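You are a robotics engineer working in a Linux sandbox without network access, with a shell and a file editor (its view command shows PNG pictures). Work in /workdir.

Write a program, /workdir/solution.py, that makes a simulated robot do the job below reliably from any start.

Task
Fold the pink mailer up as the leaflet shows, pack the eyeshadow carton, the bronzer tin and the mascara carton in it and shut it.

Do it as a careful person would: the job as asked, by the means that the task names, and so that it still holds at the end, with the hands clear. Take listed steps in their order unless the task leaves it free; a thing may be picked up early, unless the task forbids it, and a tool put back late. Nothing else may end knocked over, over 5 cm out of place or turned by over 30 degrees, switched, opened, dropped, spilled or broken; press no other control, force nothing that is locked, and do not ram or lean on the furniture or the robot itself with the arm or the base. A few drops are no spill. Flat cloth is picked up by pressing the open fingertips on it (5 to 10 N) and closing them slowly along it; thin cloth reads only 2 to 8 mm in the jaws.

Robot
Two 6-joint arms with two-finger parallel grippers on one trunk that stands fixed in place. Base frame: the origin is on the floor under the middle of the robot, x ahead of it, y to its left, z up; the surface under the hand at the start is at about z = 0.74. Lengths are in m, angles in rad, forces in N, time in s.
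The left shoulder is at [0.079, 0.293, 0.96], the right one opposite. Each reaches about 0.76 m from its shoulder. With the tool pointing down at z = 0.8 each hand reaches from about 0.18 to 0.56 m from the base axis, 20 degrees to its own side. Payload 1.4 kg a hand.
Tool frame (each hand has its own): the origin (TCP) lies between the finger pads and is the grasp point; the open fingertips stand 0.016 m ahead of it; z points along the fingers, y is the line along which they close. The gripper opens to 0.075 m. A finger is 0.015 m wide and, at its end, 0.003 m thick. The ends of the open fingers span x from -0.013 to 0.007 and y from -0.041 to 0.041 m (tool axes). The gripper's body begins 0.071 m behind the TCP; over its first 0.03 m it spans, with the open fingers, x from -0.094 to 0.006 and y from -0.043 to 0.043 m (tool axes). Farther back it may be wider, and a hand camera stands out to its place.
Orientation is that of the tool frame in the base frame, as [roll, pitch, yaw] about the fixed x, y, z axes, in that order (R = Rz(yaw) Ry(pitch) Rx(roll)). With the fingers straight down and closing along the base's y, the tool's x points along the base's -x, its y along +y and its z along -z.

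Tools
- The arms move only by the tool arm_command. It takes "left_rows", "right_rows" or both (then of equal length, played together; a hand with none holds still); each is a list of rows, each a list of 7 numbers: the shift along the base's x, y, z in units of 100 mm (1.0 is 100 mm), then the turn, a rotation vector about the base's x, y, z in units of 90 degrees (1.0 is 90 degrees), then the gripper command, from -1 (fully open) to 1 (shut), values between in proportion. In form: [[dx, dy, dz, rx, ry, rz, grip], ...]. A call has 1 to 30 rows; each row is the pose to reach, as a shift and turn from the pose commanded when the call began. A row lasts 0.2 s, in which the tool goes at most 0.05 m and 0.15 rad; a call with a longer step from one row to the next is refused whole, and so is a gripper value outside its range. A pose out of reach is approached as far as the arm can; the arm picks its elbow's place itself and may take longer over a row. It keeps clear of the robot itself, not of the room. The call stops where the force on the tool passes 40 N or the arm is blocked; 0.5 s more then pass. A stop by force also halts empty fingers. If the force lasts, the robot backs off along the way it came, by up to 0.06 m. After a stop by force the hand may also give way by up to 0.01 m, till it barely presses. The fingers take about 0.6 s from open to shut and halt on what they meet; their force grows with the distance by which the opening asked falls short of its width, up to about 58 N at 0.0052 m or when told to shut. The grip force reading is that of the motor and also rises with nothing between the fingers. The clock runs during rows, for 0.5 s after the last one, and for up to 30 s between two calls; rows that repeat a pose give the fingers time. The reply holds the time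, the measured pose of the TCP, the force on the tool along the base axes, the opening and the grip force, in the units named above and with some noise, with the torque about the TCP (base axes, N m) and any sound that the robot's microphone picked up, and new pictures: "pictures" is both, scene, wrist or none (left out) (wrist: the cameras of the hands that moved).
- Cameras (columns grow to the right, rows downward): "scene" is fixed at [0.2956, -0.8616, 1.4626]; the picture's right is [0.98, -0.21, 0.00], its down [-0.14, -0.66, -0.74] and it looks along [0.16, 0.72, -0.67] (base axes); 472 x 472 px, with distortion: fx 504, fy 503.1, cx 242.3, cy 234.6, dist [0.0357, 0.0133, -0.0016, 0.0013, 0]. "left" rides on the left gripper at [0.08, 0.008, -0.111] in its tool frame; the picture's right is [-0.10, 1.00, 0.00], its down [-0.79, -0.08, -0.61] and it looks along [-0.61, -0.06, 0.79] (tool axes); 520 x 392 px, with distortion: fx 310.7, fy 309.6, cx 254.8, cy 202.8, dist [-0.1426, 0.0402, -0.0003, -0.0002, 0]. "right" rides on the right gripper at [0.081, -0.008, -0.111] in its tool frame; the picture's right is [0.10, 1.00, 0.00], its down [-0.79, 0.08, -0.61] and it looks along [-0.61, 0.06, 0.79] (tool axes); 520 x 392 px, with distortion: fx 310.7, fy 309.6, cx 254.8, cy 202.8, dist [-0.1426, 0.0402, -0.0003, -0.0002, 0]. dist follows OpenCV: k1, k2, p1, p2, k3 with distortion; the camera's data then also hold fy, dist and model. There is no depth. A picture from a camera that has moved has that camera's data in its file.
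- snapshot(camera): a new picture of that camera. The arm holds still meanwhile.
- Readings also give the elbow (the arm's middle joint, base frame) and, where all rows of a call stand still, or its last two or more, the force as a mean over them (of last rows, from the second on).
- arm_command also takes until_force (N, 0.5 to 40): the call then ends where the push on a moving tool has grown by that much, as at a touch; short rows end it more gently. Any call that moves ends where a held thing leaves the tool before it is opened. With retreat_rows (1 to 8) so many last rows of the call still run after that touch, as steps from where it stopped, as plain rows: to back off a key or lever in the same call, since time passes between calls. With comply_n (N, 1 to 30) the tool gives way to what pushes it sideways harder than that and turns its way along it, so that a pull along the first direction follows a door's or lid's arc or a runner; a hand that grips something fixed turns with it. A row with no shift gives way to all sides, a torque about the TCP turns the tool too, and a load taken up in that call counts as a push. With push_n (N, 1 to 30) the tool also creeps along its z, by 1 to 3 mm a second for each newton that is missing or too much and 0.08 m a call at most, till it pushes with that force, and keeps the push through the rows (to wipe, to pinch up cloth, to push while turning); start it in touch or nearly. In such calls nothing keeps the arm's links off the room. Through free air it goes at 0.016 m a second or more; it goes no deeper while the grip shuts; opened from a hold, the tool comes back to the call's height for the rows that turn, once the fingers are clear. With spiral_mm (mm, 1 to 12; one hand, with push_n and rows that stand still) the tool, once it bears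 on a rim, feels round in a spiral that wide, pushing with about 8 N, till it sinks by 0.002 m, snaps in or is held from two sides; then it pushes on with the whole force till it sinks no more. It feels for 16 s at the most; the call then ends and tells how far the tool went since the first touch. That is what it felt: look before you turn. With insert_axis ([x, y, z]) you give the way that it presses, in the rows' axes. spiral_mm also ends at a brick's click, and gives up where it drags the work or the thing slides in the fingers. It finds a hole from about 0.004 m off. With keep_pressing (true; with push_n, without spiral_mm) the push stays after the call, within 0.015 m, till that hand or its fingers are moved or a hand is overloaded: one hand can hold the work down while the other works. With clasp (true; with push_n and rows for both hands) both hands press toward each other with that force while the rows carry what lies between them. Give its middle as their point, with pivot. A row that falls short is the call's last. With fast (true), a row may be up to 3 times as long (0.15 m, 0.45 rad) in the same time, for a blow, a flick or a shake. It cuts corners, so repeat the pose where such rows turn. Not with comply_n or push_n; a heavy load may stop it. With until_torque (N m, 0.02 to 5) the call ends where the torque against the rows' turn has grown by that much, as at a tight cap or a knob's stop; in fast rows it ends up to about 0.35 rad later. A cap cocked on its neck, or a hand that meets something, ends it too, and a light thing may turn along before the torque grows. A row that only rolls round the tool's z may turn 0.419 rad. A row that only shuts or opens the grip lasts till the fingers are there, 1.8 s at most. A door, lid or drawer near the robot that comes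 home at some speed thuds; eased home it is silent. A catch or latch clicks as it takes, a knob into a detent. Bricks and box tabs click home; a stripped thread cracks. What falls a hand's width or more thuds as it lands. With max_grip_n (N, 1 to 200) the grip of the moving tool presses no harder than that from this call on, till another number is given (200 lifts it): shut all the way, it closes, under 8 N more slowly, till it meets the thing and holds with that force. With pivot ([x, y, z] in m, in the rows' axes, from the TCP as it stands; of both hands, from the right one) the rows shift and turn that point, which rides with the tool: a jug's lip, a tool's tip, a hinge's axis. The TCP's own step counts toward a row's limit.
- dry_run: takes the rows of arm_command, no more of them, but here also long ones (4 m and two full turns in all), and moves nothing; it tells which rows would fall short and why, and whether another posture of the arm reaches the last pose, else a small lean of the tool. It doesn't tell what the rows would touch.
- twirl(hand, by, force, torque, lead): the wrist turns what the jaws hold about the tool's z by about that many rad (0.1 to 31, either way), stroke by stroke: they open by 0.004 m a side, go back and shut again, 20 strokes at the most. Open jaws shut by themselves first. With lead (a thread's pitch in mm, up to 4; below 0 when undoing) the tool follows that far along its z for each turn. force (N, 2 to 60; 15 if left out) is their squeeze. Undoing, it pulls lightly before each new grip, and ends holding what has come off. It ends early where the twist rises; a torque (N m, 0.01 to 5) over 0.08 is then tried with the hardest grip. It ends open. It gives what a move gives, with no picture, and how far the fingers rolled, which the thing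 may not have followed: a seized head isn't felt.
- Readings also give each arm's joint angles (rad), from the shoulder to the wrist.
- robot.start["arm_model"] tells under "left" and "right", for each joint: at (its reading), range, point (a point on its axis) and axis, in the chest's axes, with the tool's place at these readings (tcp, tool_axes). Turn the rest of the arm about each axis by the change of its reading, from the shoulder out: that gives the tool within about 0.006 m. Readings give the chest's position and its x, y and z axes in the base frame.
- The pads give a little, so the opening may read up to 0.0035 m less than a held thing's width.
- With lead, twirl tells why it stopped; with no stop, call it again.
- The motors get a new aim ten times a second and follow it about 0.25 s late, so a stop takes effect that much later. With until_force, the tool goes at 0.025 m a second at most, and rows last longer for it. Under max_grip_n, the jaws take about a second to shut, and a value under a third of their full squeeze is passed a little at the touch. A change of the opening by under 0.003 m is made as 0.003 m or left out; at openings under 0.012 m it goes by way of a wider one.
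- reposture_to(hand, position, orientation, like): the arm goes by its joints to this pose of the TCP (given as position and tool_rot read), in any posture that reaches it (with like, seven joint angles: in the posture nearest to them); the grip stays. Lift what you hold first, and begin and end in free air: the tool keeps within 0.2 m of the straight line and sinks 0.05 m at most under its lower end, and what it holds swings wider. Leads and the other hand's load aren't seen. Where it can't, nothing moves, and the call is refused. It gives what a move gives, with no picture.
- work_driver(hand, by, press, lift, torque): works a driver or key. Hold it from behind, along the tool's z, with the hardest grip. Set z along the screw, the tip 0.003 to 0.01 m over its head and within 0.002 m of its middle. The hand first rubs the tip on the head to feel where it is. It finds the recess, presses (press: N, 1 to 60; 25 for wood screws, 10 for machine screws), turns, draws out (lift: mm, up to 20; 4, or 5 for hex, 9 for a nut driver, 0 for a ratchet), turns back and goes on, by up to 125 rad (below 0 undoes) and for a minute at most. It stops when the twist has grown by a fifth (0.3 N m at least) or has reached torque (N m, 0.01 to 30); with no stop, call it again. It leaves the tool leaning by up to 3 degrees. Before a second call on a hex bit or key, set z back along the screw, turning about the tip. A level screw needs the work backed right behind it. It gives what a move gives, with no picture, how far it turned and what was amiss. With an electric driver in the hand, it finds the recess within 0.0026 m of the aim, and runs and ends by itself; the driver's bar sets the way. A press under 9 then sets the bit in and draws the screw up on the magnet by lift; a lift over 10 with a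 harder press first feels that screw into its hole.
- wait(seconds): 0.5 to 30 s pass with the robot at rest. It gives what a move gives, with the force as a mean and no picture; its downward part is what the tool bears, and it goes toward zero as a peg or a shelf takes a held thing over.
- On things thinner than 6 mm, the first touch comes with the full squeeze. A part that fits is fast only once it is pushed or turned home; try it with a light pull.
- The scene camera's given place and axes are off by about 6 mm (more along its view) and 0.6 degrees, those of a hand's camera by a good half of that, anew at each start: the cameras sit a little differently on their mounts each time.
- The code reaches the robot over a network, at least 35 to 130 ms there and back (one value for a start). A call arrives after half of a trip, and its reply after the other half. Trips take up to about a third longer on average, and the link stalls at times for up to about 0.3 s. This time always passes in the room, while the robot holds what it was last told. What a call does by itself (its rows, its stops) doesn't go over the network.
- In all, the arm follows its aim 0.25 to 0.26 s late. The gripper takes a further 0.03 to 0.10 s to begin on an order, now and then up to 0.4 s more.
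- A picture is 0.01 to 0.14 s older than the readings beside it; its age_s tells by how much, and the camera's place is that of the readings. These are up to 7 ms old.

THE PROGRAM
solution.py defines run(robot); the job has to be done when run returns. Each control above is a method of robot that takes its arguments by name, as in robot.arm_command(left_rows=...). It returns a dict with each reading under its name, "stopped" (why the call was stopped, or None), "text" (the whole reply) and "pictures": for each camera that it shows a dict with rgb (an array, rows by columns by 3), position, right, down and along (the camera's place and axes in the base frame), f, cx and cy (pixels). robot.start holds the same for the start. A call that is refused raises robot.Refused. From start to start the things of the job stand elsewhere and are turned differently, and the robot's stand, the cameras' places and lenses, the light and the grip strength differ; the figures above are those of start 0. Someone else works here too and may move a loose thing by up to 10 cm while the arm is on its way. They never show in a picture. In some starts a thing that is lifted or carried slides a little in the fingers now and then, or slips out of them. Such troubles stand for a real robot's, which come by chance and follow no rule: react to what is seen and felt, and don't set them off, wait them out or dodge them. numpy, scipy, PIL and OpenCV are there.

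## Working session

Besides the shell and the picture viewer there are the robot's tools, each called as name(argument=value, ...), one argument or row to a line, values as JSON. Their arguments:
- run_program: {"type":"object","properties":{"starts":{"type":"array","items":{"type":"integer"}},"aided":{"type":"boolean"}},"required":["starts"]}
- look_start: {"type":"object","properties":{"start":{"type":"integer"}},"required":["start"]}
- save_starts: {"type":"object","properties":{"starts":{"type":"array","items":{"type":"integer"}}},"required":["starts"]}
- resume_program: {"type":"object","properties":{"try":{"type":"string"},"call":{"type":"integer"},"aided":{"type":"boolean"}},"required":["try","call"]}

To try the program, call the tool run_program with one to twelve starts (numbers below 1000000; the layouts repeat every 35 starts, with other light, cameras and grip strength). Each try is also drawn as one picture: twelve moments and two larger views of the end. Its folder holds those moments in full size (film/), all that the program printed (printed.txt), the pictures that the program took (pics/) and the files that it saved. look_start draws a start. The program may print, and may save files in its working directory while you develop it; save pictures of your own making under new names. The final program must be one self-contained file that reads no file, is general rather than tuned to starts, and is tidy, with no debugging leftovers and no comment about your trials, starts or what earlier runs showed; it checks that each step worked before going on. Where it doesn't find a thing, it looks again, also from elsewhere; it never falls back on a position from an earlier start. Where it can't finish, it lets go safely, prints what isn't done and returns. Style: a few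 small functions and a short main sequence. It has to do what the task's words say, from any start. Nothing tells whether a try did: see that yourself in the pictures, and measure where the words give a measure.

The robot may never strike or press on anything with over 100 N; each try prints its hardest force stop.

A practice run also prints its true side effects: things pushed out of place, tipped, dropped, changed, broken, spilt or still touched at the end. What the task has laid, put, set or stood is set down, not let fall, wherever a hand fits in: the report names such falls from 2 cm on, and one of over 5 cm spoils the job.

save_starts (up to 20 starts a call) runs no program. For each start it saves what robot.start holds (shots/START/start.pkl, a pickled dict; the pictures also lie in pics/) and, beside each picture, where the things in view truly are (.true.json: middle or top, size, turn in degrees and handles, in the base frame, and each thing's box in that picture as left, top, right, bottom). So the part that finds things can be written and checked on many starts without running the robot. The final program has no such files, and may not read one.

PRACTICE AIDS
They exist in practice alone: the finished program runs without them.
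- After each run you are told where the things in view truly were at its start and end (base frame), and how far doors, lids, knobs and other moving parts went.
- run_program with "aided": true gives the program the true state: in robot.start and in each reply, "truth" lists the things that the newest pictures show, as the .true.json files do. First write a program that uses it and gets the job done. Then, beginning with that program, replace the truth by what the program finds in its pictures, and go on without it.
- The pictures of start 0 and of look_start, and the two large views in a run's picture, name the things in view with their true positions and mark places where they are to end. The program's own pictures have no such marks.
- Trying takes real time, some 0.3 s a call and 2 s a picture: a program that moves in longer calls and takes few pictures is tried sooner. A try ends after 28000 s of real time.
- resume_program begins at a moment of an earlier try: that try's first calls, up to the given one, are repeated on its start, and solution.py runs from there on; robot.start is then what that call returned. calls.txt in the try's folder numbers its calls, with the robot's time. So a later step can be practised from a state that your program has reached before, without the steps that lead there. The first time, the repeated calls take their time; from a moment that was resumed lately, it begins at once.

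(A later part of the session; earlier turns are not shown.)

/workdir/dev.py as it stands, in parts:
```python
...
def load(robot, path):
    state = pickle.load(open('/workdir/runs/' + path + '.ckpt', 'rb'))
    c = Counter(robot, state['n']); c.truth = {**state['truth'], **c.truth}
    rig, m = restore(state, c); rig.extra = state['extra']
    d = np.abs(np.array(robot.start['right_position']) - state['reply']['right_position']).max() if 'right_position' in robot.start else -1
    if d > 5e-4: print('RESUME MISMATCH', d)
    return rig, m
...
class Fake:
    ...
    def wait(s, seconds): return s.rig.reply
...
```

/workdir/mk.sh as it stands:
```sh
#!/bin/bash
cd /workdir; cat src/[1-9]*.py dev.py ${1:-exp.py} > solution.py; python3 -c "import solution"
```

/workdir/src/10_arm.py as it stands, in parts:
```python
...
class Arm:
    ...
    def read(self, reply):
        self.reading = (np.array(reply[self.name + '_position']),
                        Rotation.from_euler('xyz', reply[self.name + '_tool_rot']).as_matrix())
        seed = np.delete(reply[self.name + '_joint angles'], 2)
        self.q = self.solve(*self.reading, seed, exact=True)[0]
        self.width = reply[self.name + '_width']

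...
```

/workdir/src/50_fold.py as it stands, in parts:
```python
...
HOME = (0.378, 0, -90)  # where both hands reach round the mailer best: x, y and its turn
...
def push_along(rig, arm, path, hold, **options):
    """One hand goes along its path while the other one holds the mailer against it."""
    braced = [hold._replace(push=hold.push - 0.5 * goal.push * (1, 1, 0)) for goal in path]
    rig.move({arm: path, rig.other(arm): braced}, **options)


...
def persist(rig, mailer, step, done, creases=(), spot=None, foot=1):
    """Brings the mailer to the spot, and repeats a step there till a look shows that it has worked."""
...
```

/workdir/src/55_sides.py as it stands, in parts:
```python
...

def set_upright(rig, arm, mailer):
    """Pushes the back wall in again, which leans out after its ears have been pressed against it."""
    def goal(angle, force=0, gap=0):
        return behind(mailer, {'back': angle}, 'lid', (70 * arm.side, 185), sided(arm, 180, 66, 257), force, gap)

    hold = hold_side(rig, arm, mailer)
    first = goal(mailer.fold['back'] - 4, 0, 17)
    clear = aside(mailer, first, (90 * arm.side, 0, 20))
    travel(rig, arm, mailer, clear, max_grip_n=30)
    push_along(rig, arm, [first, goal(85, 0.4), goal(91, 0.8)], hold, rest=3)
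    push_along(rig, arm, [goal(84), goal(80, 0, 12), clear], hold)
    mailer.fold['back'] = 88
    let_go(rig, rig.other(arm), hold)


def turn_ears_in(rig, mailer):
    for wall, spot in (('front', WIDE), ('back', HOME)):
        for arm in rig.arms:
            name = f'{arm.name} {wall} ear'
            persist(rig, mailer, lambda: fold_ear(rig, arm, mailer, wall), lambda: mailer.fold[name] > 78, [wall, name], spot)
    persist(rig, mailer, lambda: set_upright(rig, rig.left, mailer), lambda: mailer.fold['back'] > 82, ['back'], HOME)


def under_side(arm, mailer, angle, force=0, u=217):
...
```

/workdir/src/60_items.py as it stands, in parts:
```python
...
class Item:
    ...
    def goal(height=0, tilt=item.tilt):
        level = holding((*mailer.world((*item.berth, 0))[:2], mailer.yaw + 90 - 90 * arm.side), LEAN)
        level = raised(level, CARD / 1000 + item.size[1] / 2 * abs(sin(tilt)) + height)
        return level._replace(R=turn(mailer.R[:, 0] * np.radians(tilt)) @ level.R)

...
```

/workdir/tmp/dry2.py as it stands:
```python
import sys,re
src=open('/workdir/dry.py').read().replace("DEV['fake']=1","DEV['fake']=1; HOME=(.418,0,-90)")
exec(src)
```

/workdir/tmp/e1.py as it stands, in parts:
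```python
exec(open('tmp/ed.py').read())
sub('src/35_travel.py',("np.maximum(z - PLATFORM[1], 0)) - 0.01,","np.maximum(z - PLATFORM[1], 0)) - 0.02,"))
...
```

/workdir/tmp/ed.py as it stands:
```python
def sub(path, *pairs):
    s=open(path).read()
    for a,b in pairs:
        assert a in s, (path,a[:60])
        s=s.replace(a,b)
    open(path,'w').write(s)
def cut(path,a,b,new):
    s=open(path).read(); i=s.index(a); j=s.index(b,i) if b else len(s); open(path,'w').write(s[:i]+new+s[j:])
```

View /workdir/tmp/a.png

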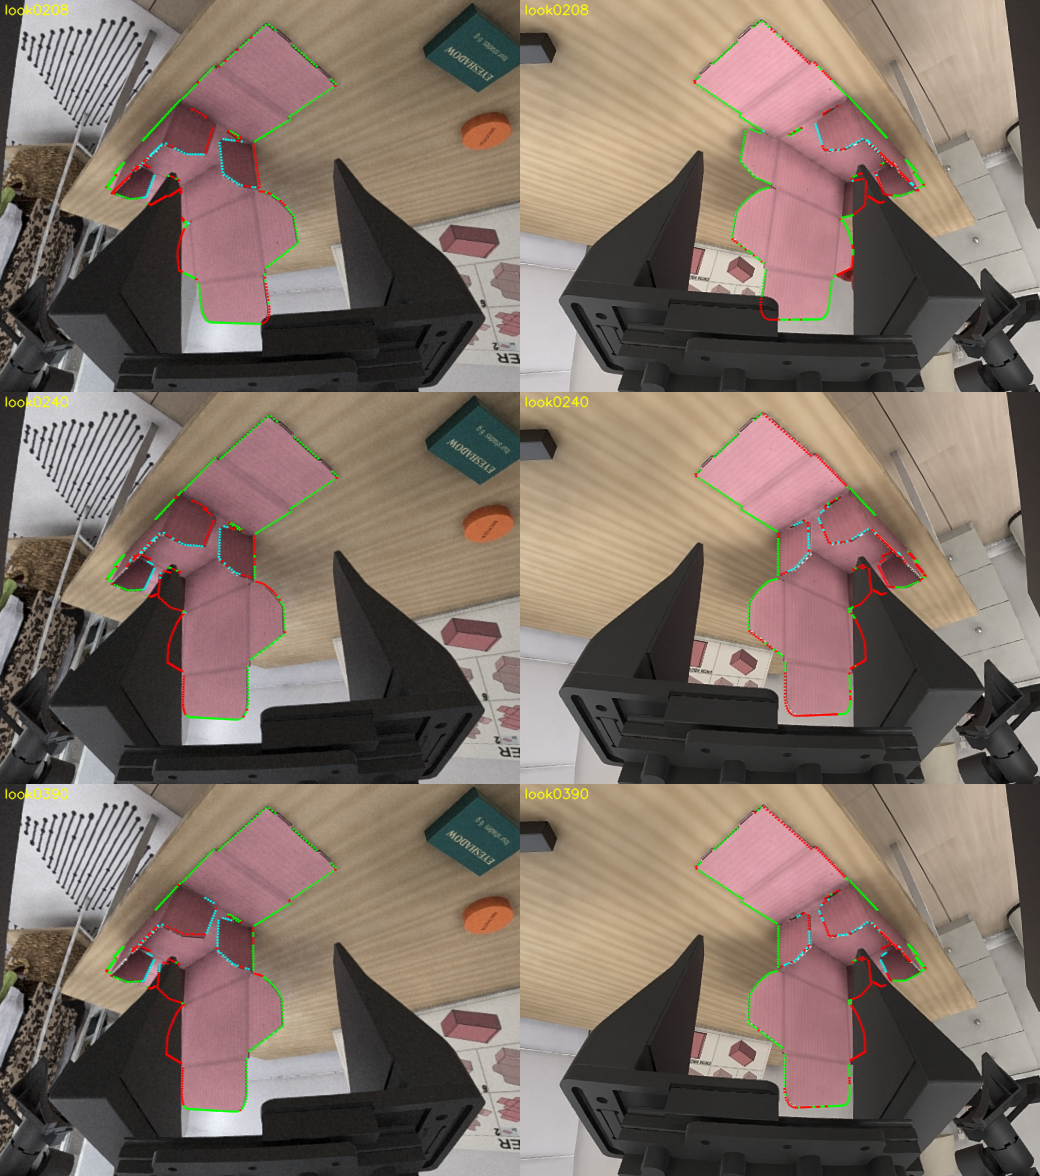

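```bash
cd /workdir; for d in runs/07[45]_start*; do echo "== $d"; sed -n '/# the ears/,/# the outer/p' $d/log.txt | grep -A1 'back ear' | cut -c1-130 | grep -v '^--'; sed -n '/# the ears/,/# the outer/p' $d/log.txt | tail -2 | head -1 | cut -c1-100; done 2>&1 | head -120
```

```text
== runs/074_start1
240 left back ear l[-56.  42.  25.] e[6. 6. 6.] @373,-2,1,-89,0 BW=70 LBE=161
247 == 376,-4,-89 err 1,0,-0.5 LFE:88/74 | LBE=96 LFE=74
251 right back ear r[65. 35. 17.] e[ 3. -5. -5.] @373,-2,5,-89,3 BW=59 LOW=3 RBE=143 RFE=117
258 == 376,-4,-89 err 1,0,-0.4 LFE:81/74 | @373,-2,0,-89,0 BW=65 FW=86 LOW=0 RBE=85 RFE=94
268 == 375,-4,-89 err 0,0,-0.5 RFE:98/94 LFE:80/74 | BW=92
== runs/074_start16
371 == 339,6,-120 err -0,-0,0.5 | 
== runs/074_start25
307 == 342,9,-112 err -2,2,1.6 | 
== runs/074_start27
320 left back ear l[-55.  41.  25.] e[6. 6. 7.] @384,0,1,-90,0 BW=75 LBE=162 LFE=97
327 == 376,-1,-89 err 1,0,0.6 LFE:88/75 LBE:104/96 | LBE=96 LFE=75
331 right back ear r[60. 42. 25.] e[-2.  4.  4.] BW=71 RBE=158
338 == 374,-1,-90 err 0,-0,0.2 RFE:89/75 RBE:101/94 LFE:83/75 | RBE=94 RFE=75
348 == 374,-1,-90 err -0,-0,0.2 RFE:87/75 RBE:102/94 LFE:82/75 | BW=92
== runs/074_start31
264 left back ear l[-58.  41.  25.] e[4. 5. 6.] @384,1,1,-89,0 BW=70 LBE=158 LFE=95
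271 == 378,-2,-89 err 2,-0,-0.5 LFE:91/75 LBE:100/94 | LBE=94 LFE=75
275 right back ear r[60. 45. 22.] e[-2.  5. -0.] @380,1,1,-90,0 BW=67 RBE=168
282 == 374,-2,-91 err 1,-0,-0.5 RBE:107/100 LFE:85/75 | RBE=100 RFE=90
292 == 373,-3,-91 err 1,-1,-0.6 RBE:110/100 LFE:82/75 | BW=92
== runs/074_start6
277 left back ear l[-55.  42.  25.] e[6. 7. 7.] BW=74 LBE=162 LFE=96
284 == 377,-2,-90 err 3,-2,-1.0 RBE:-24/-20 LFE:90/75 LBE:105/96 | LBE=96 LFE=75
288 right back ear r[60. 41. 26.] e[-2.  2.  5.] BW=71 RBE=154
295 == 377,-2,-90 err 2,-2,-1.0 RFE:89/75 LFE:86/75 LBE:104/96 | RBE=92 RFE=75
305 == 376,-2,-90 err 1,-2,-1.1 RFE:88/75 LFE:85/75 | BW=92
== runs/075_start2
252 left back ear l[-57.  42.  26.] e[5. 7. 7.] @388,4,1,-88,0 BW=68 LBE=161
259 == 376,-1,-89 err 1,0,-1.1 LFE:87/74 LBE:102/96 | LBE=96 LFE=74
263 right back ear r[60. 43. 26.] e[-2.  2.  3.] RBE=154
270 == 376,-2,-89 err 1,0,-0.3 RFE:91/80 LFE:81/74 | RBE=92 RFE=80
280 == 375,-1,-89 err 0,1,-0.2 RFE:85/80 RBE:97/92 LFE:80/74 | BW=92
== runs/075_start3
317 left back ear l[-57.  42.  25.] e[5. 7. 6.] BW=72 LBE=157 LFE=95
324 == 379,-2,-90 err 2,0,0.1 LFE:85/73 LBE:100/94 | LBE=94 LFE=73
328 right back ear r[58. 44. 23.] e[-4.  5.  1.] @369,-4,1,-91,0 BW=68 RBE=167
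335 == 374,-2,-91 err 1,-0,-0.1 RBE:105/100 LFE:80/73 | RBE=100
345 == 372,-2,-91 err -0,-0,-0.1 RBE:104/100 LFE:82/73 | BW=92
== runs/075_start5
244 left back ear l[-57.  42.  24.] e[5. 6. 6.] @381,-9,1,-91,0 BW=70 LBE=160 LFE=94
251 == 377,-3,-90 err 1,-1,1.4 LFE:91/75 LBE:101/96 | LBE=96 LFE=75
255 right back ear r[65. 35. 16.] e[ 3. -5. -6.] @380,-9,6,-91,3 BW=59 LOW=3 RBE=146 RFE=116
262 == 375,-2,-90 err 0,-1,1.2 LFE:84/75 | @380,-9,1,-91,0 BW=66 FW=84 LOW=0 RBE=87 RFE=94
272 == 374,-3,-90 err -1,-2,1.2 LFE:83/75 | BW=92
== runs/075_start51
316 left back ear l[-58.  39.  23.] e[3. 5. 6.] BW=77 LBE=158 LFE=106
323 == 378,-1,-90 err 1,-0,1.0 RBE:-30/-25 LFE:90/80 LBE:101/94 | FW=84 LBE=94 LFE=80
327 right back ear r[58. 42. 25.] e[-4.  5.  4.] BW=72 RBE=156
334 == 377,-0,-90 err 0,0,1.0 RFE:88/82 LFE:88/80 LBE:100/94 | FW=81 RBE=93 RFE=82
344 == 375,-1,-90 err -2,0,0.1 LFE:87/80 LBE:98/94 | BW=92
== runs/075_start60
291 left back ear l[-61.  38.  19.] e[1. 4. 3.] BW=79 LBE=154 LFE=111
298 == 378,-2,-90 err -0,2,0.6 RBE:-33/-27 LFE:89/75 LBE:99/92 | FW=84 LBE=92 LFE=75
302 right back ear r[56. 43. 26.] e[-5.  5.  6.] BW=74 RBE=162
309 == 377,-2,-91 err -1,2,1.4 RFE:96/77 RBE:102/97 LFE:86/75 | FW=88 RBE=97 RFE=77
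319 == 375,-2,-91 err -3,3,1.4 RFE:94/77 RBE:103/97 LFE:84/75 | BW=92
== runs/075_start7
277 left back ear l[-57.  41.  27.] e[4. 5. 8.] BW=70 LBE=158
284 == 378,-2,-90 err 3,-1,-1.6 LFE:93/76 | LBE=94 LFE=76
288 right back ear r[60. 45. 22.] e[-1.  5. -1.] @379,8,1,-89,0 BW=67 RBE=166
295 == 374,-1,-90 err 3,-0,-1.5 RFE:92/89 RBE:104/99 LFE:89/76 | RBE=99 RFE=89
305 == 373,-2,-91 err 3,-1,-1.6 RBE:107/99 LFE:87/76 | BW=91
== runs/075_start8
243 left back ear l[-58.  41.  25.] e[4. 5. 6.] BW=70 LBE=158
250 == 376,-2,-90 err 0,0,0.3 LFE:88/74 LBE:101/94 | LBE=94 LFE=74
254 right back ear r[66. 35. 16.] e[ 5. -5. -7.] @385,-4,4,-90,2 BW=55 LOW=2 RBE=142 RFE=113
261 == 375,-2,-90 err -1,1,0.2 LFE:82/74 | @385,-4,0,-90,0 BW=65 FW=81 LOW=0 RBE=84 RFE=91
271 == 374,-2,-90 err -1,1,0.3 LFE:80/74 | BW=92
== runs/075_start9
201 left back ear l[-59.  39.  23.] e[2. 4. 4.] @385,0,1,-89,0 BW=72 LBE=158 LFE=102
208 == 373,-1,-90 err 1,-1,-0.6 LFE:94/83 LBE:101/94 | FW=86 LBE=94 LFE=83
212 right back ear r[64. 32. 17.] e[ 3. -7. -5.] @384,0,5,-90,2 BW=42 LOW=2 RBE=130 RFE=115 ROW=-2
219 == 372,-0,-90 err 0,-0,0.4 LFE:93/83 LBE:99/94 | @384,0,1,-90,0 BW=55 FW=82 LOW=0 RBE=77 RFE=94 ROW=0
223 right back ear r[62. 48. 29.] e[0. 1. 3.] RBE=147
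230 == 372,-1,-90 err -0,-1,0.3 LFE:93/83 LBE:99/94 | RBE=88
390 == 372,-0,-90 err 0,-0,-0.6 LBE:100/94 | 
```

```bash
cd /workdir; python3 - <<'E'
exec(open('tmp/ed.py').read())
sub('src/55_sides.py',
("""    push_along(rig, arm, [first, goal(85, 0.4), goal(91, 0.8)], hold, rest=3)
""","""    push_along(rig, arm, [first, goal(85, 0.4), goal(91, 0.8)], hold)
    rig.wait(6)
"""),
("""[wall, name], spot)
    persist(rig, mailer, lambda: set_upright(rig, rig.left, mailer), lambda: mailer.fold['back'] > 82, ['back'], HOME)
""","""[wall, name], spot)
            if wall == 'back':
                persist(rig, mailer, lambda: set_upright(rig, rig.left, mailer), lambda: mailer.fold['back'] > 79, ['back'], HOME)
"""))
E
./mk.sh; cat src/60_items.py src/70_lid.py; for d in runs/07[45]_start*; do python3 - $d <<'E'
import pickle,sys,os
f=sys.argv[1]+'/s4.ckpt'
if os.path.exists(f):
    m=pickle.load(open(f,'rb'))['mailer']['fold']; print(sys.argv[1][-9:],round(m['back']),round(m['front']),end='; ')
E
done
```

```text
# ------------------------------------------------------------------------------ the cosmetics

def teal(view):
    return (view.of_table(view.red) - view.red) / 0.7


def orange(view):
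    return np.minimum(view.red - view.of_table(view.red), view.yellow - view.of_table(view.yellow) + 0.15) / 0.45


def black(view):
    warmth = view.red + view.yellow
    return (np.log(view.of_table(view.light) / view.light) + np.clip(view.of_table(warmth) - warmth, 0, 0.3)) / 1.4


class Item:
    """A thing to pack: its size in m, its colour, and its place in the mailer with the fingers' tilt toward the back wall."""

    def __init__(self, name, size, colour, contrast, berth, tilt):
        self.name, self.size, self.berth, self.tilt = name, np.array(size), berth, tilt
        self.colour, self.contrast = colour, contrast  # how much, at least, it stands out from the card
        self.round = size[0] == size[1]
        rim = np.array([(cos(angle), sin(angle), 0) for angle in range(0, 360, 15)])
        rim /= 1 if self.round else np.abs(rim).max(1)[:, None]
        self.shape = np.vstack([rim / 2, rim / 2 + UP]) * size
        self.pose = None  # x, y and the turn of its long side
        self.arm = None  # the arm that has set out to pack it
        self.packed = False

    def outline(self, pose, scale=1):
        return self.shape * (scale, scale, 1) @ yawed(pose[2]).T + (*pose[:2], TABLE)


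def cosmetics():
    return [Item('mascara carton', (0.125, 0.02, 0.019), black, 0.3, (0, 37), 21),
            Item('eyeshadow carton', (0.078, 0.052, 0.016), teal, 0.9, (32, -9), -2),
            Item('bronzer tin', (0.054, 0.054, 0.016), orange, 0.7, (-46, -9), -2)]


def patches(view, item):
    """The outlines of the compact patches of the item's colour."""
    likeness = item.colour(view)
    for level in (0.3, 0.42, 0.55, 0.7, 0.85):
        mask = cv2.morphologyEx((likeness > level).astype(np.uint8), cv2.MORPH_CLOSE, np.ones((3, 3), np.uint8))
        for contour in cv2.findContours(mask, cv2.RETR_EXTERNAL, cv2.CHAIN_APPROX_SIMPLE)[0]:
            area = cv2.contourArea(contour)
            if area > max(150, 0.75 * cv2.contourArea(cv2.convexHull(contour))) and view.shows(contour[:, 0]).all():
                yield contour[:, 0]


def sight(view, item):
    """The pose at which the item's silhouette matches a patch in the view, or None."""
    ways = np.array([(cos(angle), sin(angle)) for angle in range(0, 360, 15)]).T
    best = (0.0022, None)
    for patch in patches(view, item):
        flat = view.on_plane(patch, TABLE + item.size[2] / 2)
        middle, sides, angle = cv2.minAreaRect(flat[:, :2].astype(np.float32))
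        if not 0.8 < max(sides) / item.size[0] < 1.7:
            continue
        scale, extent = np.linalg.norm(flat[0] - view.C) / view.f[0], (patch @ ways).max(0) + 0.5

        def misfit(x):
            return np.r_[(view.project(item.outline(x[:3])) @ ways).max(0) + x[3] - extent, 2.5 * x[3]]

        for yaw in (angle, angle + 90):
            found = least_squares(misfit, (*middle, yaw, 0), x_scale=(0.001, 0.001, 1, 1), max_nfev=15)
            best = min(best, (scale * np.sqrt(np.mean(found.fun ** 2)), found.x[:3]), key=lambda each: each[0])
    log_sight(view, item, best)
    return best[1]


# from where an open hand looks for things, as written for the right arm
SEARCH = [((0.32, -0.26, 0.99), 0, 10, 105), ((0.31, -0.44, 0.96), 0, 0, 180), ((0.25, -0.39, 0.96), 0, 0, 180),
          ((0.27, -0.43, 0.97), 270, 10, 225), ((0.36, -0.44, 0.97), 0, 0, 210), ((0.27, -0.14, 0.99), 0, 0, 200),
          ((0.48, -0.22, 0.95), 0, 5, 190)]


def note_cloth(rig, view):
    red = from_above(view, view.red - view.yellow > 0.75, TABLE + 0.005) > 0.9
    red = cv2.morphologyEx(red.astype(np.uint8), cv2.MORPH_OPEN, np.ones((3, 3), np.uint8)) > 0
    rig.cloth = cKDTree(np.unique(np.vstack([rig.cloth.data, GRID[red & (GRID[..., 0] > 0.25)]]), axis=0))


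def find_items(rig, mailer, items):
    """Looks over both sides of the table till the items are found."""
    for item in items:
        item.pose = None
    for pose in SEARCH:
        for arm in rig.arms:
            if any(item.pose is None for item in items):
                park(rig, mailer, rig.other(arm))
                travel(rig, arm, mailer, mirrored(arm, *pose), rest=1)
                view = rig.view(arm)
                note_cloth(rig, view)
                for item in items:
                    item.pose = sight(view, item) if item.pose is None else item.pose
    for item in items:
        if item.pose is None:
            raise Trouble(f'the {item.name} is not found')


LEAN = 18  # of a hand that reaches into the mailer


def holding(pose, lean, opening=SHUT, short=0.002):
    """The goal of fingertips that hold an item on the table, with the camera toward the item's turn."""
    ahead = np.array([cos(pose[2]), sin(pose[2]), 0])
    return Goal((*pose[:2], TABLE + 0.004) - short * ahead, leaned(facing(-UP, ahead), lean), opening)


def easy_lean(pose):
    """How far a hand leans at an item: less where its camera would meet the robot, more where it has to stretch."""
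    return np.interp(pose[0], (0.28, 0.305, 0.58, 0.65), (-12, LEAN, LEAN, 36))


def overhead(pose):
    """The goal from which a hand's camera sees an item whole."""
    lean = np.interp(pose[0], (0.4, 0.5, 0.65), (0, 18, 30))
    return raised(holding(pose, lean, OPEN, -0.035 - 0.0024 * lean), 0.14)


def easy_turn(arm, pose):
    """The turn that a hand takes most easily at this place."""
    x, y = arm.points[0, :2] - pose[:2]
    return np.degrees(np.arctan2(y, x)) + 15 * arm.side


def awkward(rig, arm, pose, lean, others):
    """A cost for a hand that holds an item so: for its turn, and for how near it comes to the fixtures or the other items."""
    at, radii = hand_balls(*holding(pose, lean, OPEN)[:3])
    room = np.minimum(off_fixtures(rig, at), others.query(at)[0] + 0.012) - radii
    twist = abs(wrapped(pose[2] - easy_turn(arm, pose)))
    return 30 * max(0.02 - room.min(), 0) + twist / 2000 + 2 * (twist > 98)


def all_but(item, items):
    """The other items that lie on the table, as points."""
    return cKDTree(np.vstack([(9, 9, 9)] + [each.outline(each.pose, scale) for each in items for scale in (0.3, 0.65, 1)
                                            if each is not item and not each.packed]))


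def arm_for(rig, item):
    return rig.left if item.pose[1] > 0 else rig.right


def check_held(arm, item):
    if abs(arm.width - item.size[1]) > 0.006:
        raise Trouble(f'the {item.name} is not in the fingers')


def pick(rig, mailer, item, lean, others):
    """Looks at the item closely, feels for the table beside it and lifts it a little. Returns the arm and its grasp."""
    arm = arm_for(rig, item)
    park(rig, mailer, rig.other(arm))
    for _ in range(3):
        travel(rig, arm, mailer, overhead((*item.pose[:2], easy_turn(arm, item.pose))), rest=1)
        before, item.pose = item.pose, sight(rig.view(arm), item)
        if item.pose is None:
            raise Trouble(f'the {item.name} is no longer there')
        if np.linalg.norm(item.pose[:2] - before[:2]) < 0.02:
            break
    easy = easy_turn(arm, item.pose)
    yaws = easy + np.arange(-60, 61, 20) if item.round else easy + wrapped(item.pose[2] + np.array([0, 180]) - easy)
    pose = min(((*item.pose[:2], yaw) for yaw in yaws), key=lambda pose: awkward(rig, arm, pose, lean, others))
    grasp = holding(pose, lean, min(OPEN, item.size[1] + 0.04))
    travel(rig, arm, mailer, raised(grasp, 0.05))
    rig.move({arm: [grasp, raised(grasp, -0.004)._replace(push=-4 * UP)]}, step=0.012, rest=1)
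    height = arm.pose()[0][2] - TABLE
    if height > 0.011:
        raise Trouble(f'a finger has landed on the {item.name}')
    rig.move({arm: [raised(grasp, height)]})
    grasp = raised(grasp, height)._replace(opening=SHUT)
    rig.move({arm: [grasp]}, rest=10, max_grip_n=9)
    rig.move({arm: [raised(grasp, 0.025)]}, rest=1)
    tr(rig, f'picked {item.name} w{arm.width * 1000:.1f} h{height * 1000:.1f}')
    check_held(arm, item)
    arm.load = item.size[0] / 2
    return arm, grasp


def set_down(rig, arm, item, goal):
    """Lowers the held item till it rests, a little aside where it lands on something, and takes the hand straight up."""
    height = 0.01
    for x, y in ((0, 0), (-4, 0), (-8, 0), (-4, 9), (-4, -9), (0, 0)):
        spot = goal._replace(p=goal.p + np.array([x, y, 0]) / 1000)
        rig.move({arm: [raised(spot, height + 0.01)]})
        rig.move({arm: [raised(spot, -0.002), raised(spot, -0.002)._replace(push=-2.5 * UP)]}, step=0.006, rest=1)
        height = arm.pose()[0][2] - goal.p[2]
        tr(rig, f'set {item.name} w{arm.width * 1000:.1f} e{((arm.pose()[0] - spot.p) * 1000).round()}')
        check_held(arm, item)
        if height < 0.011:
            break
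    loose = raised(spot, height)._replace(opening=arm.width + 0.007)
    rig.move({arm: [loose._replace(opening=SHUT), loose]}, rest=3)
    arm.load = 0
    rig.move({arm: [raised(loose, 0.025), raised(loose, 0.1)]}, step=0.012)


def gap_to(points, item, pose):
    return points.query(item.outline(pose)[:, :points.m])[0].min()


def free_spot(rig, item, needed, others):
    """The nearest pose for an item on a bit of table that is neither needed nor taken."""
    arm = arm_for(rig, item)

    def cost(pose):
        lacks = np.array([0.032, 0.022, 0.02]) - [gap_to(points, item, pose) for points in (needed, others, rig.cloth)]
        return (np.linalg.norm(pose[:2] - item.pose[:2]) + np.maximum(lacks, 0) @ (40, 200, 200)
                + sum(awkward(rig, arm, pose, lean, others) for lean in {easy_lean(item.pose), LEAN}))

    return min(((x, -arm.side * y, arm.side * yaw) for x in np.arange(0.315, 0.56, 0.015) for y in np.arange(0.3, 0.56, 0.015)
                for yaw in (150, 180, 215, 250)), key=cost)


def shift_item(rig, mailer, item, needed, others):
    lean = easy_lean(item.pose)
    spot = free_spot(rig, item, needed, others)
    arm, _ = pick(rig, mailer, item, lean, others)
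    set_down(rig, arm, item, holding(spot, lean))


def make_room(rig, mailer, items, poses):
    """Moves aside the items that are in the way of the mailer in these poses or of the hands, or hard to reach."""
    x, y = np.moveaxis(GRID, -1, 0)
    lanes = GRID[(np.abs(x - 0.42) < 0.07) & (np.abs(y) < 0.315)]
    needed = cKDTree(np.vstack([lanes] + [each.surface()[::3, :2] for each in poses]))
    for _ in range(8):
        find_items(rig, mailer, items)
        item = next((item for item in items if gap_to(needed, item, item.pose) < 0.016 or abs(easy_lean(item.pose) - LEAN) > 8), None)
        tr(rig, 'items ' + ' '.join(str((i.pose * (1000, 1000, 1)).round()) for i in items))
        if not item:
            return
        try:
            shift_item(rig, mailer, item, needed, all_but(item, items))
        except Trouble as trouble:
            tr(rig, f'TROUBLE {trouble}')
            withdraw(rig)
    raise Trouble(f'the {item.name} stays in the way')


def clear_table(rig, mailer, items, foot):
    make_room(rig, mailer, items, drag_way(mailer, flat_spot(foot), foot) + [mailer.laid(*HOME), mailer.laid(*WIDE)])
    look(rig, mailer)


def rim_contrast(view, mailer, item, spots, yaw):
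    """For each spot on the mailer's floor, how much more of the item's colour lies inside its outline than outside."""
    top = mailer.world(spots)[:, None] + np.split(item.outline((0, 0, yaw)), 2)[1] - TABLE * UP
    outward = np.split(item.shape / item.size, 2)[0] @ yawed(yaw).T
    likeness = item.colour(view) - 2 * view.pink
    inner, outer = (sample(likeness, view.project((top + margin * outward).reshape(-1, 3)).reshape(len(spots), -1, 2))
                    for margin in (-0.006, 0.008))
    return np.percentile(inner - outer, 35, axis=1)


def look_inside(rig, mailer, item):
    """Looks into the mailer from above, and notes whether and where the item lies in it."""
    arm = item.arm
    over = overhead((*mailer.world((item.berth[0], -16, 0))[:2], mailer.yaw + 90 - 90 * arm.side))
    travel(rig, arm, mailer, over._replace(opening=arm.opening))
    rig.move({arm: [over]}, rest=2)
    view = rig.view(arm)
    spots = np.array([(u, v, CARD) for u in range(-66, 67, 3) for v in range(-45, 46, 3)])
    contrast = np.max([rim_contrast(view, mailer, item, spots, mailer.yaw + yaw) for yaw in range(0, 180, 10)], axis=0)
    item.packed = contrast.max() > item.contrast
    if item.packed:
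        item.berth = spots[contrast > 0.85 * contrast.max(), :2].mean(0)
    log_sight(view, item, (0, None))
    tr(rig, f'inside {item.name} {contrast.max():.2f} {np.round(item.berth)}')


def put_in(rig, mailer, item, others):
    """Takes the item in from the front, so that the wrist stays off the lid's edge. Where it can't, it puts it back."""
    def goal(height=0, tilt=item.tilt):
        level = holding((*mailer.world((*item.berth, 0))[:2], mailer.yaw + 90 - 90 * arm.side), LEAN)
        level = raised(level, CARD / 1000 + item.size[1] / 2 * abs(sin(tilt)) + height)
        return level._replace(R=turn(mailer.R[:, 0] * np.radians(tilt)) @ level.R)

    arm, grasp = pick(rig, mailer, item, LEAN, others)
    slanted = max(item.tilt, 12)
    try:
        rig.move({arm: [raised(grasp, 0.065)]})
        travel(rig, arm, mailer, aside(mailer, goal(0.125, slanted), (0, -25 - item.berth[1], 0)))
        check_held(arm, item)
        rig.move({arm: [goal(0.085, slanted), goal(0.035, slanted)]})
    except Trouble:
        check_held(arm, item)
        travel(rig, arm, mailer, raised(grasp, 0.04))
        set_down(rig, arm, item, grasp)
        raise
    set_down(rig, arm, item, goal())


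def pack(rig, mailer, item, items):
    def step():
        if item.arm:  # it may have slipped into the mailer
            look_inside(rig, mailer, item)
        if not item.packed:
            make_room(rig, mailer, [each for each in items if not each.packed], [mailer])
            item.arm = arm_for(rig, item)
            put_in(rig, mailer, item, all_but(item, items))
            look_inside(rig, mailer, item)

    if item.round:  # midway between the left wall and the carton that went in before
        carton = items[items.index(item) - 1]
        item.berth = (np.clip((carton.berth[0] - 500 * carton.size[0] - 82) / 2, -52, -35), item.berth[1])
    persist(rig, mailer, step, lambda: item.packed, spot=HOME)


# ------------------------------------------------------------------------------ the lid

def hold_box(rig, arm, mailer):
    """The other hand pinches the front wall and presses the box down by it."""
    holder = rig.other(arm)
    loose = place(mailer, (39 * holder.side, -56.5, 36), leaned(sided(holder, 0, 0, 0), 38), 0.03)
    travel(rig, holder, mailer, raised(loose, 0.07), max_grip_n=30)
    rig.move({holder: [loose]})
    rig.move({holder: [loose._replace(opening=SHUT)]}, rest=5)
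    hold = loose._replace(opening=SHUT, push=-12 * UP)
    rig.move({holder: [hold]})
    return hold


def leave_box(rig, holder, hold):
    loose = Goal(hold.p, hold.R, 0.03)
    rig.move({holder: [loose._replace(opening=SHUT), loose]}, rest=2)
    rig.move({holder: [loose._replace(p=loose.p - 0.03 * loose.R[:, 2] + 0.03 * UP)]})


WING_AIMS = ((0, 180, 59, 273), (45, 185, 59, 278), (95, 165, 58, 255), (150, 139, 70, 236))


def fold_wing(rig, arm, mailer):
    name = arm.name + ' wing'

    def goal(angle, force=0, gap=0):
        give = {name: angle, 'lid': mailer.fold['lid'] + 2 * force * cos(angle)}
        return behind(mailer, give, name, (131 * arm.side, 174), sided(arm, *between(angle, WING_AIMS)), force, gap)

    hold = hold_box(rig, arm, mailer)
    first = goal(min(mailer.fold[name], 60), 0, 16)
    travel(rig, arm, mailer, aside(mailer, first, (45 * arm.side, 0, 20)), max_grip_n=30)
    push_along(rig, arm, [first] + [goal(angle, 2.4) for angle in np.linspace(mailer.fold[name], 152, 9)], hold)
    tr(rig, name + ' ' + where(arm, mailer))
    rig.wait(8)
    path = [goal(angle) for angle in (125, 105, 85, 70)]
    push_along(rig, arm, path + [aside(mailer, path[-1], (60 * arm.side, 0, 20))], hold)
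    mailer.fold[name] = 90
    leave_box(rig, rig.other(arm), hold)


def fold_flap(rig, arm, mailer):
    """Takes the tuck flap by its corner and bends it forward, while the lid leans back a little."""
    def goal(lid, flap, opening=SHUT, back=0):
        R, t = (each[NAMES.index('flap')] for each in mailer.folded({'lid': lid, 'flap': flap}).frames())
        axes = facing(R @ (-arm.side * sin(48), -cos(48), 0), R @ (arm.side * cos(48), -sin(48), 0))
        return Goal(t + R @ (25 * arm.side, 273, 0) / 1000 - back * axes[:, 2], axes, opening)

    hold = hold_box(rig, arm, mailer)
    lid, flap = mailer.fold['lid'], mailer.fold['flap']
    travel(rig, arm, mailer, goal(lid, flap, 0.05, 0.07), max_grip_n=25)
    rig.move({arm: [goal(lid, flap, 0.05)]})
    rig.move({arm: [goal(lid, flap)]}, rest=5)
    rig.move({arm: [goal(min(78 - angle, -angle / 8), angle) for angle in np.linspace(flap, 104, 5)[1:]]})
    tr(rig, f'flap bent {arm.width * 1000:.1f} ' + where(arm, mailer))
    rig.wait(8)
    rig.move({arm: [goal(-12, 80), goal(-4, 60)]})
    rig.move({arm: [goal(-4, 60, 0.03)]}, rest=2)
    rig.move({arm: [goal(-4, 60, 0.03, 0.06)]})
    mailer.fold.update(lid=-4, flap=57)
    leave_box(rig, rig.other(arm), hold)


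def fold_lid_edges(rig, mailer):
    for arm in rig.arms:
        name = arm.name + ' wing'
        persist(rig, mailer, lambda: fold_wing(rig, arm, mailer), lambda: mailer.fold[name] > 83, [name], HOME)
    persist(rig, mailer, lambda: fold_flap(rig, rig.right, mailer), lambda: mailer.fold['flap'] > 45, ['lid', 'flap'], HOME)


# as the lid comes down: its angle, the flap's, the fingers' tilt toward the back, and the rear fingertip's gap to the lid
TUCK = ((0, 56, 8, 16), (8, 80, 5, 12), (16, 102, 2, 5), (27, 116, 2, 0), (40, 120, 10, 0), (52, 120, 22, 0), (65, 118, 33, 0))
# and from there on: the lid's angle, the fingers' tilt, their opening and the force
DOWN = ((69, 20, 0.05, 4), (72, 0, 0.06, 5), (80, -3, 0.065, 7), (90, -3, 0.065, 12))


def tilted(arm, mailer, tilt):
    """The line from the front fingertip to the rear one, and the hand's axes."""
    across = mailer.R @ (0, cos(tilt), sin(tilt))
    return across, leaned(facing(np.cross(across, mailer.R[:, 0]), arm.side * mailer.R[:, 0]), 25)


def over_corner(arm, mailer, lid, flap, tilt, gap):
    """The goal of two fingertips that straddle the corner between lid and flap."""
    bent, (across, axes) = mailer.folded({'lid': lid, 'flap': flap}), tilted(arm, mailer, tilt)
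    front, normal = bent.on('flap', (-35 * arm.side, 277, -2)), bent.frames()[0][NAMES.index('lid'), :, 2]
    opening = (bent.on('lid', (0, 237, -2 - gap)) - front) @ normal / (across @ normal)
    return Goal(front + across * opening / 2, axes, opening, -3 * UP)


def on_lid(arm, mailer, lid, tilt, opening, force):
    across, axes = tilted(arm, mailer, tilt)
    rear = mailer.folded({'lid': lid}).on('lid', (-35 * arm.side, 205, -2))
    return Goal(rear - across * opening / 2, axes, opening, -force * UP)


def shut_lid(rig, arm, mailer):
    """Pinches the flap in and brings the lid down with it, while the other hand backs the box."""
    other, lid = rig.other(arm), mailer.fold['lid']
    stop = place(mailer, (62 * other.side, 62, 22), sided(other, 199, 59, 288))
    away = [aside(mailer, stop, (0, 9, 0)), aside(mailer, stop, (45 * other.side, 22, 12))]
    travel(rig, other, mailer, away[1])
    rig.move({other: [away[0], stop]})
    path = [over_corner(arm, mailer, max(angle, lid + 2 * k), *rest) for k, (angle, *rest) in enumerate(TUCK) if lid < 55]
    path += [on_lid(arm, mailer, *knot) for knot in DOWN]
    travel(rig, arm, mailer, aside(mailer, path[0], (0, 0, 25)), max_grip_n=30)
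    rig.move({arm: path}, step=0.008)
    tr(rig, 'lid down ' + where(arm, mailer))
    rig.wait(10)
    rig.move({arm: [aside(mailer, path[-1], (0, 0, height)) for height in (2, 70)]})
    mailer.fold.update(lid=90, flap=90)
    rig.move({other: away})


def shut(rig, mailer):
    persist(rig, mailer, lambda: shut_lid(rig, rig.right, mailer), lambda: mailer.fold['back'] + mailer.fold['lid'] > 174 and mailer.fold['flap'] > 78,
            ['lid', 'flap'], HOME)
74_start1 92 88; 4_start27 95 87; 4_start31 92 94; 74_start6 94 90; 75_start2 92 92; 75_start3 94 89; 75_start5 92 84; 5_start51 93 81; 5_start60 94 91; 75_start7 93 89; 75_start8 91 81; 
```

```bash
cd /workdir; python3 - <<'E'
exec(open('tmp/ed.py').read())
sub('src/55_sides.py',
("def set_upright(rig, arm, mailer):","def set_upright(rig, arm, mailer, upright):"),
("after its ears have been pressed against it","after an ear has been pressed against it"),
("[first, goal(85, 0.4), goal(91, 0.8)], hold)","[first, goal(upright - 6, 0.4), goal(upright, (upright - 75) / 20)], hold)"),
("[goal(84), goal(80, 0, 12), clear]","[goal(upright - 7), goal(upright - 11, 0, 12), clear]"),
("    mailer.fold['back'] = 88\n    let_go","    mailer.fold['back'] = upright - 2\n    let_go"),
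("""            if wall == 'back':
                persist(rig, mailer, lambda: set_upright(rig, rig.left, mailer), lambda: mailer.fold['back'] > 79, ['back'], HOME)
""","""            if wall == 'back':
                upright = 83 if arm is rig.left else 91  # the second ear has to clear the side wall
                persist(rig, mailer, lambda: set_upright(rig, rig.left, mailer, upright), lambda: mailer.fold['back'] > upright / 2 + 34, ['back'], HOME)
"""))
E
./mk.sh; python3 dry2.py 3 3 075_9 2>&1 | tail -8
```

```text
(no output)
```

```bash
cd /workdir; cat dry2.py | head -60; LIM=30 python3 dry2.py 3 3 075_9 2>&1 | tail -8
```

```text
# self-collision margins of commanded poses over several calibrations: python3 dry2.py first last [ckpts]
import sys,os,inspect
exec(open('/workdir/geom.py').read()); os.chdir('/workdir/tmp'); DEV['fake']=0 if os.environ.get('IK') else None
def tr(rig,s=''):
    if s.startswith('TROUBLE'): import traceback; print(TAG,s, [f'{f.name}:{f.lineno}' for f in traceback.extract_tb(sys.exc_info()[2])]); raise StopIteration
def track(*a): pass
report=log_look=log_sight=note_cloth=track
press_home_=press_home
def press_home(rig,arm,m):
    pinch = astride(arm, m, 85, 17, 103, 17, 16, 35)
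    rig.move({arm:[pinch,aside(m, pinch, (0, 0, -7))._replace(push=-31 * UP, at=np.array([0, 0, -0.084])),pinch]})
def sight(view,item): RIG.robot.grip=item.size[1]; return np.array(POS[item.name])
def set_down(rig,arm,item,goal,f=set_down): f(rig,arm,item,goal); POS[item.name]=(*goal.p[:2],180)
def look_inside(rig,m,item,f=look_inside): b=item.berth; f(rig,m,item); rig.robot.grip=0; item.packed=True; item.berth=b
Rig.view=lambda s,a: V0
V0=View(start(0)['pictures']['left'])
NC=len(_box((62,102),(-25,25),(-152,-112)))+len(_box((-15,70),(-8,8),(-141,-129))); V=int(os.environ.get('V',0)); _follow=Rig.follow; W={}
def follow(self,knots,*aa,**kw):
    st=[f for f in inspect.stack()[1:7] if f.function not in ('move','push_along','travel','take_hold','let_go','park','<lambda>','<listcomp>')]
    tv=any(f.function=='travel' for f in inspect.stack()[1:3])
    site=f'{st[0].function}:{st[0].lineno}'+('T' if tv else '')
    Q={a:(a.sent,a.opening) for a in self.arms}; seq=[]
    for k in knots:
        n=5 if tv else 1
        seq+=[{a:((Q[a][0]+(k[a][0]-Q[a][0])*(j+1)/n,k[a][1]) if a in k else Q[a]) for a in self.arms} for j in range(n)]; Q=seq[-1]
    for c in seq[::-1][::1 if tv else 2]:
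        S=[cloud(a,*c[a],False) for a in self.arms]; A,B=S
        TA,TB=cKDTree(A[0]),cKDTree(B[0])
        o=dict(hands=min(TA.query(B[0][::3],distance_upper_bound=.08)[0].min()*1000,TA.query(B[2])[0].min()*1000-38,TB.query(A[2])[0].min()*1000-38,cKDTree(A[2]).query(B[2])[0].min()*1000-76)-20)
        for a,s in zip(self.arms,S):
            if a in knots[0]: o[a.name[0]+'body']=min(platform(s[0][:-NC]).min(),platform(s[2]).min()-35)-15-6; o[a.name[0]+'cam']=platform(s[0][-NC:]).min()-15+12
        for key,v in o.items():
            if v<LIM: d=W.setdefault((site,key),{}); d[TAG]=min(d.get(TAG,1e3),v); V and v<V and print(site,key,round(v),[(M.local(a.chain(c[a][0])[0]).round(),c[a][0].round(2)) for a in self.arms],M.centre.round(3))
    return _follow(self,knots,*aa,**kw)
Rig.follow=follow; LIM=int(os.environ.get('LIM',18))
first,last=int(sys.argv[1]),int(sys.argv[2])
for TAG in sys.argv[3:] or ['068_0','068_17','068_15','068_10','068_4','068_31','066_19']:
    state=pickle.load(open('/workdir/runs/'+TAG.replace('_','_start')+'/s0.ckpt','rb')); RIG,M=restore(state); foot=state['extra']['foot']; RIG.robot=Fake(RIG); TAG=TAG.split('_')[1]
    POS={k:(*state['truth'][k]['centre'][:2],state['truth'][k]['yaw']) for k in ('mascara carton','eyeshadow carton','bronzer tin')}
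    if first>1: M=M.laid(*(flat_spot(foot) if first<4 else HOME if first in (4,) or first>6 else WIDE))
    if 'AT' in os.environ: M=M.laid(*[float(x) for x in os.environ['AT'].split(',')])
    E=[n for n in NAMES if 'ear' in n]; S=[n for n in NAMES if 'wall' in n]
    for k,f in ((2,dict(front=86)),(3,dict(back=88)),(4,dict.fromkeys(E,90)),(5,{'left outer wall':13,'right outer wall':13}),(6,dict.fromkeys(S,90)),(10,{'left wing':90,'right wing':90,'flap':56})):
        if first>=k: M.fold.update(f)
    if first==3: M.fold.update({n:-30 for n in E},front=int(os.environ.get('FW',77)))
    try:
        park(RIG,M)
        for i,(name,step) in enumerate(steps(RIG,M,cosmetics(),foot)):
            if first<=i<=last: step()
    except StopIteration: pass
for (site,key),d in W.items(): print(site,key,' '.join(f'{t}:{v:.0f}' for t,v in d.items()))
fold_ear:25 lbody 9:25
fold_ear:25 rbody 9:24
```

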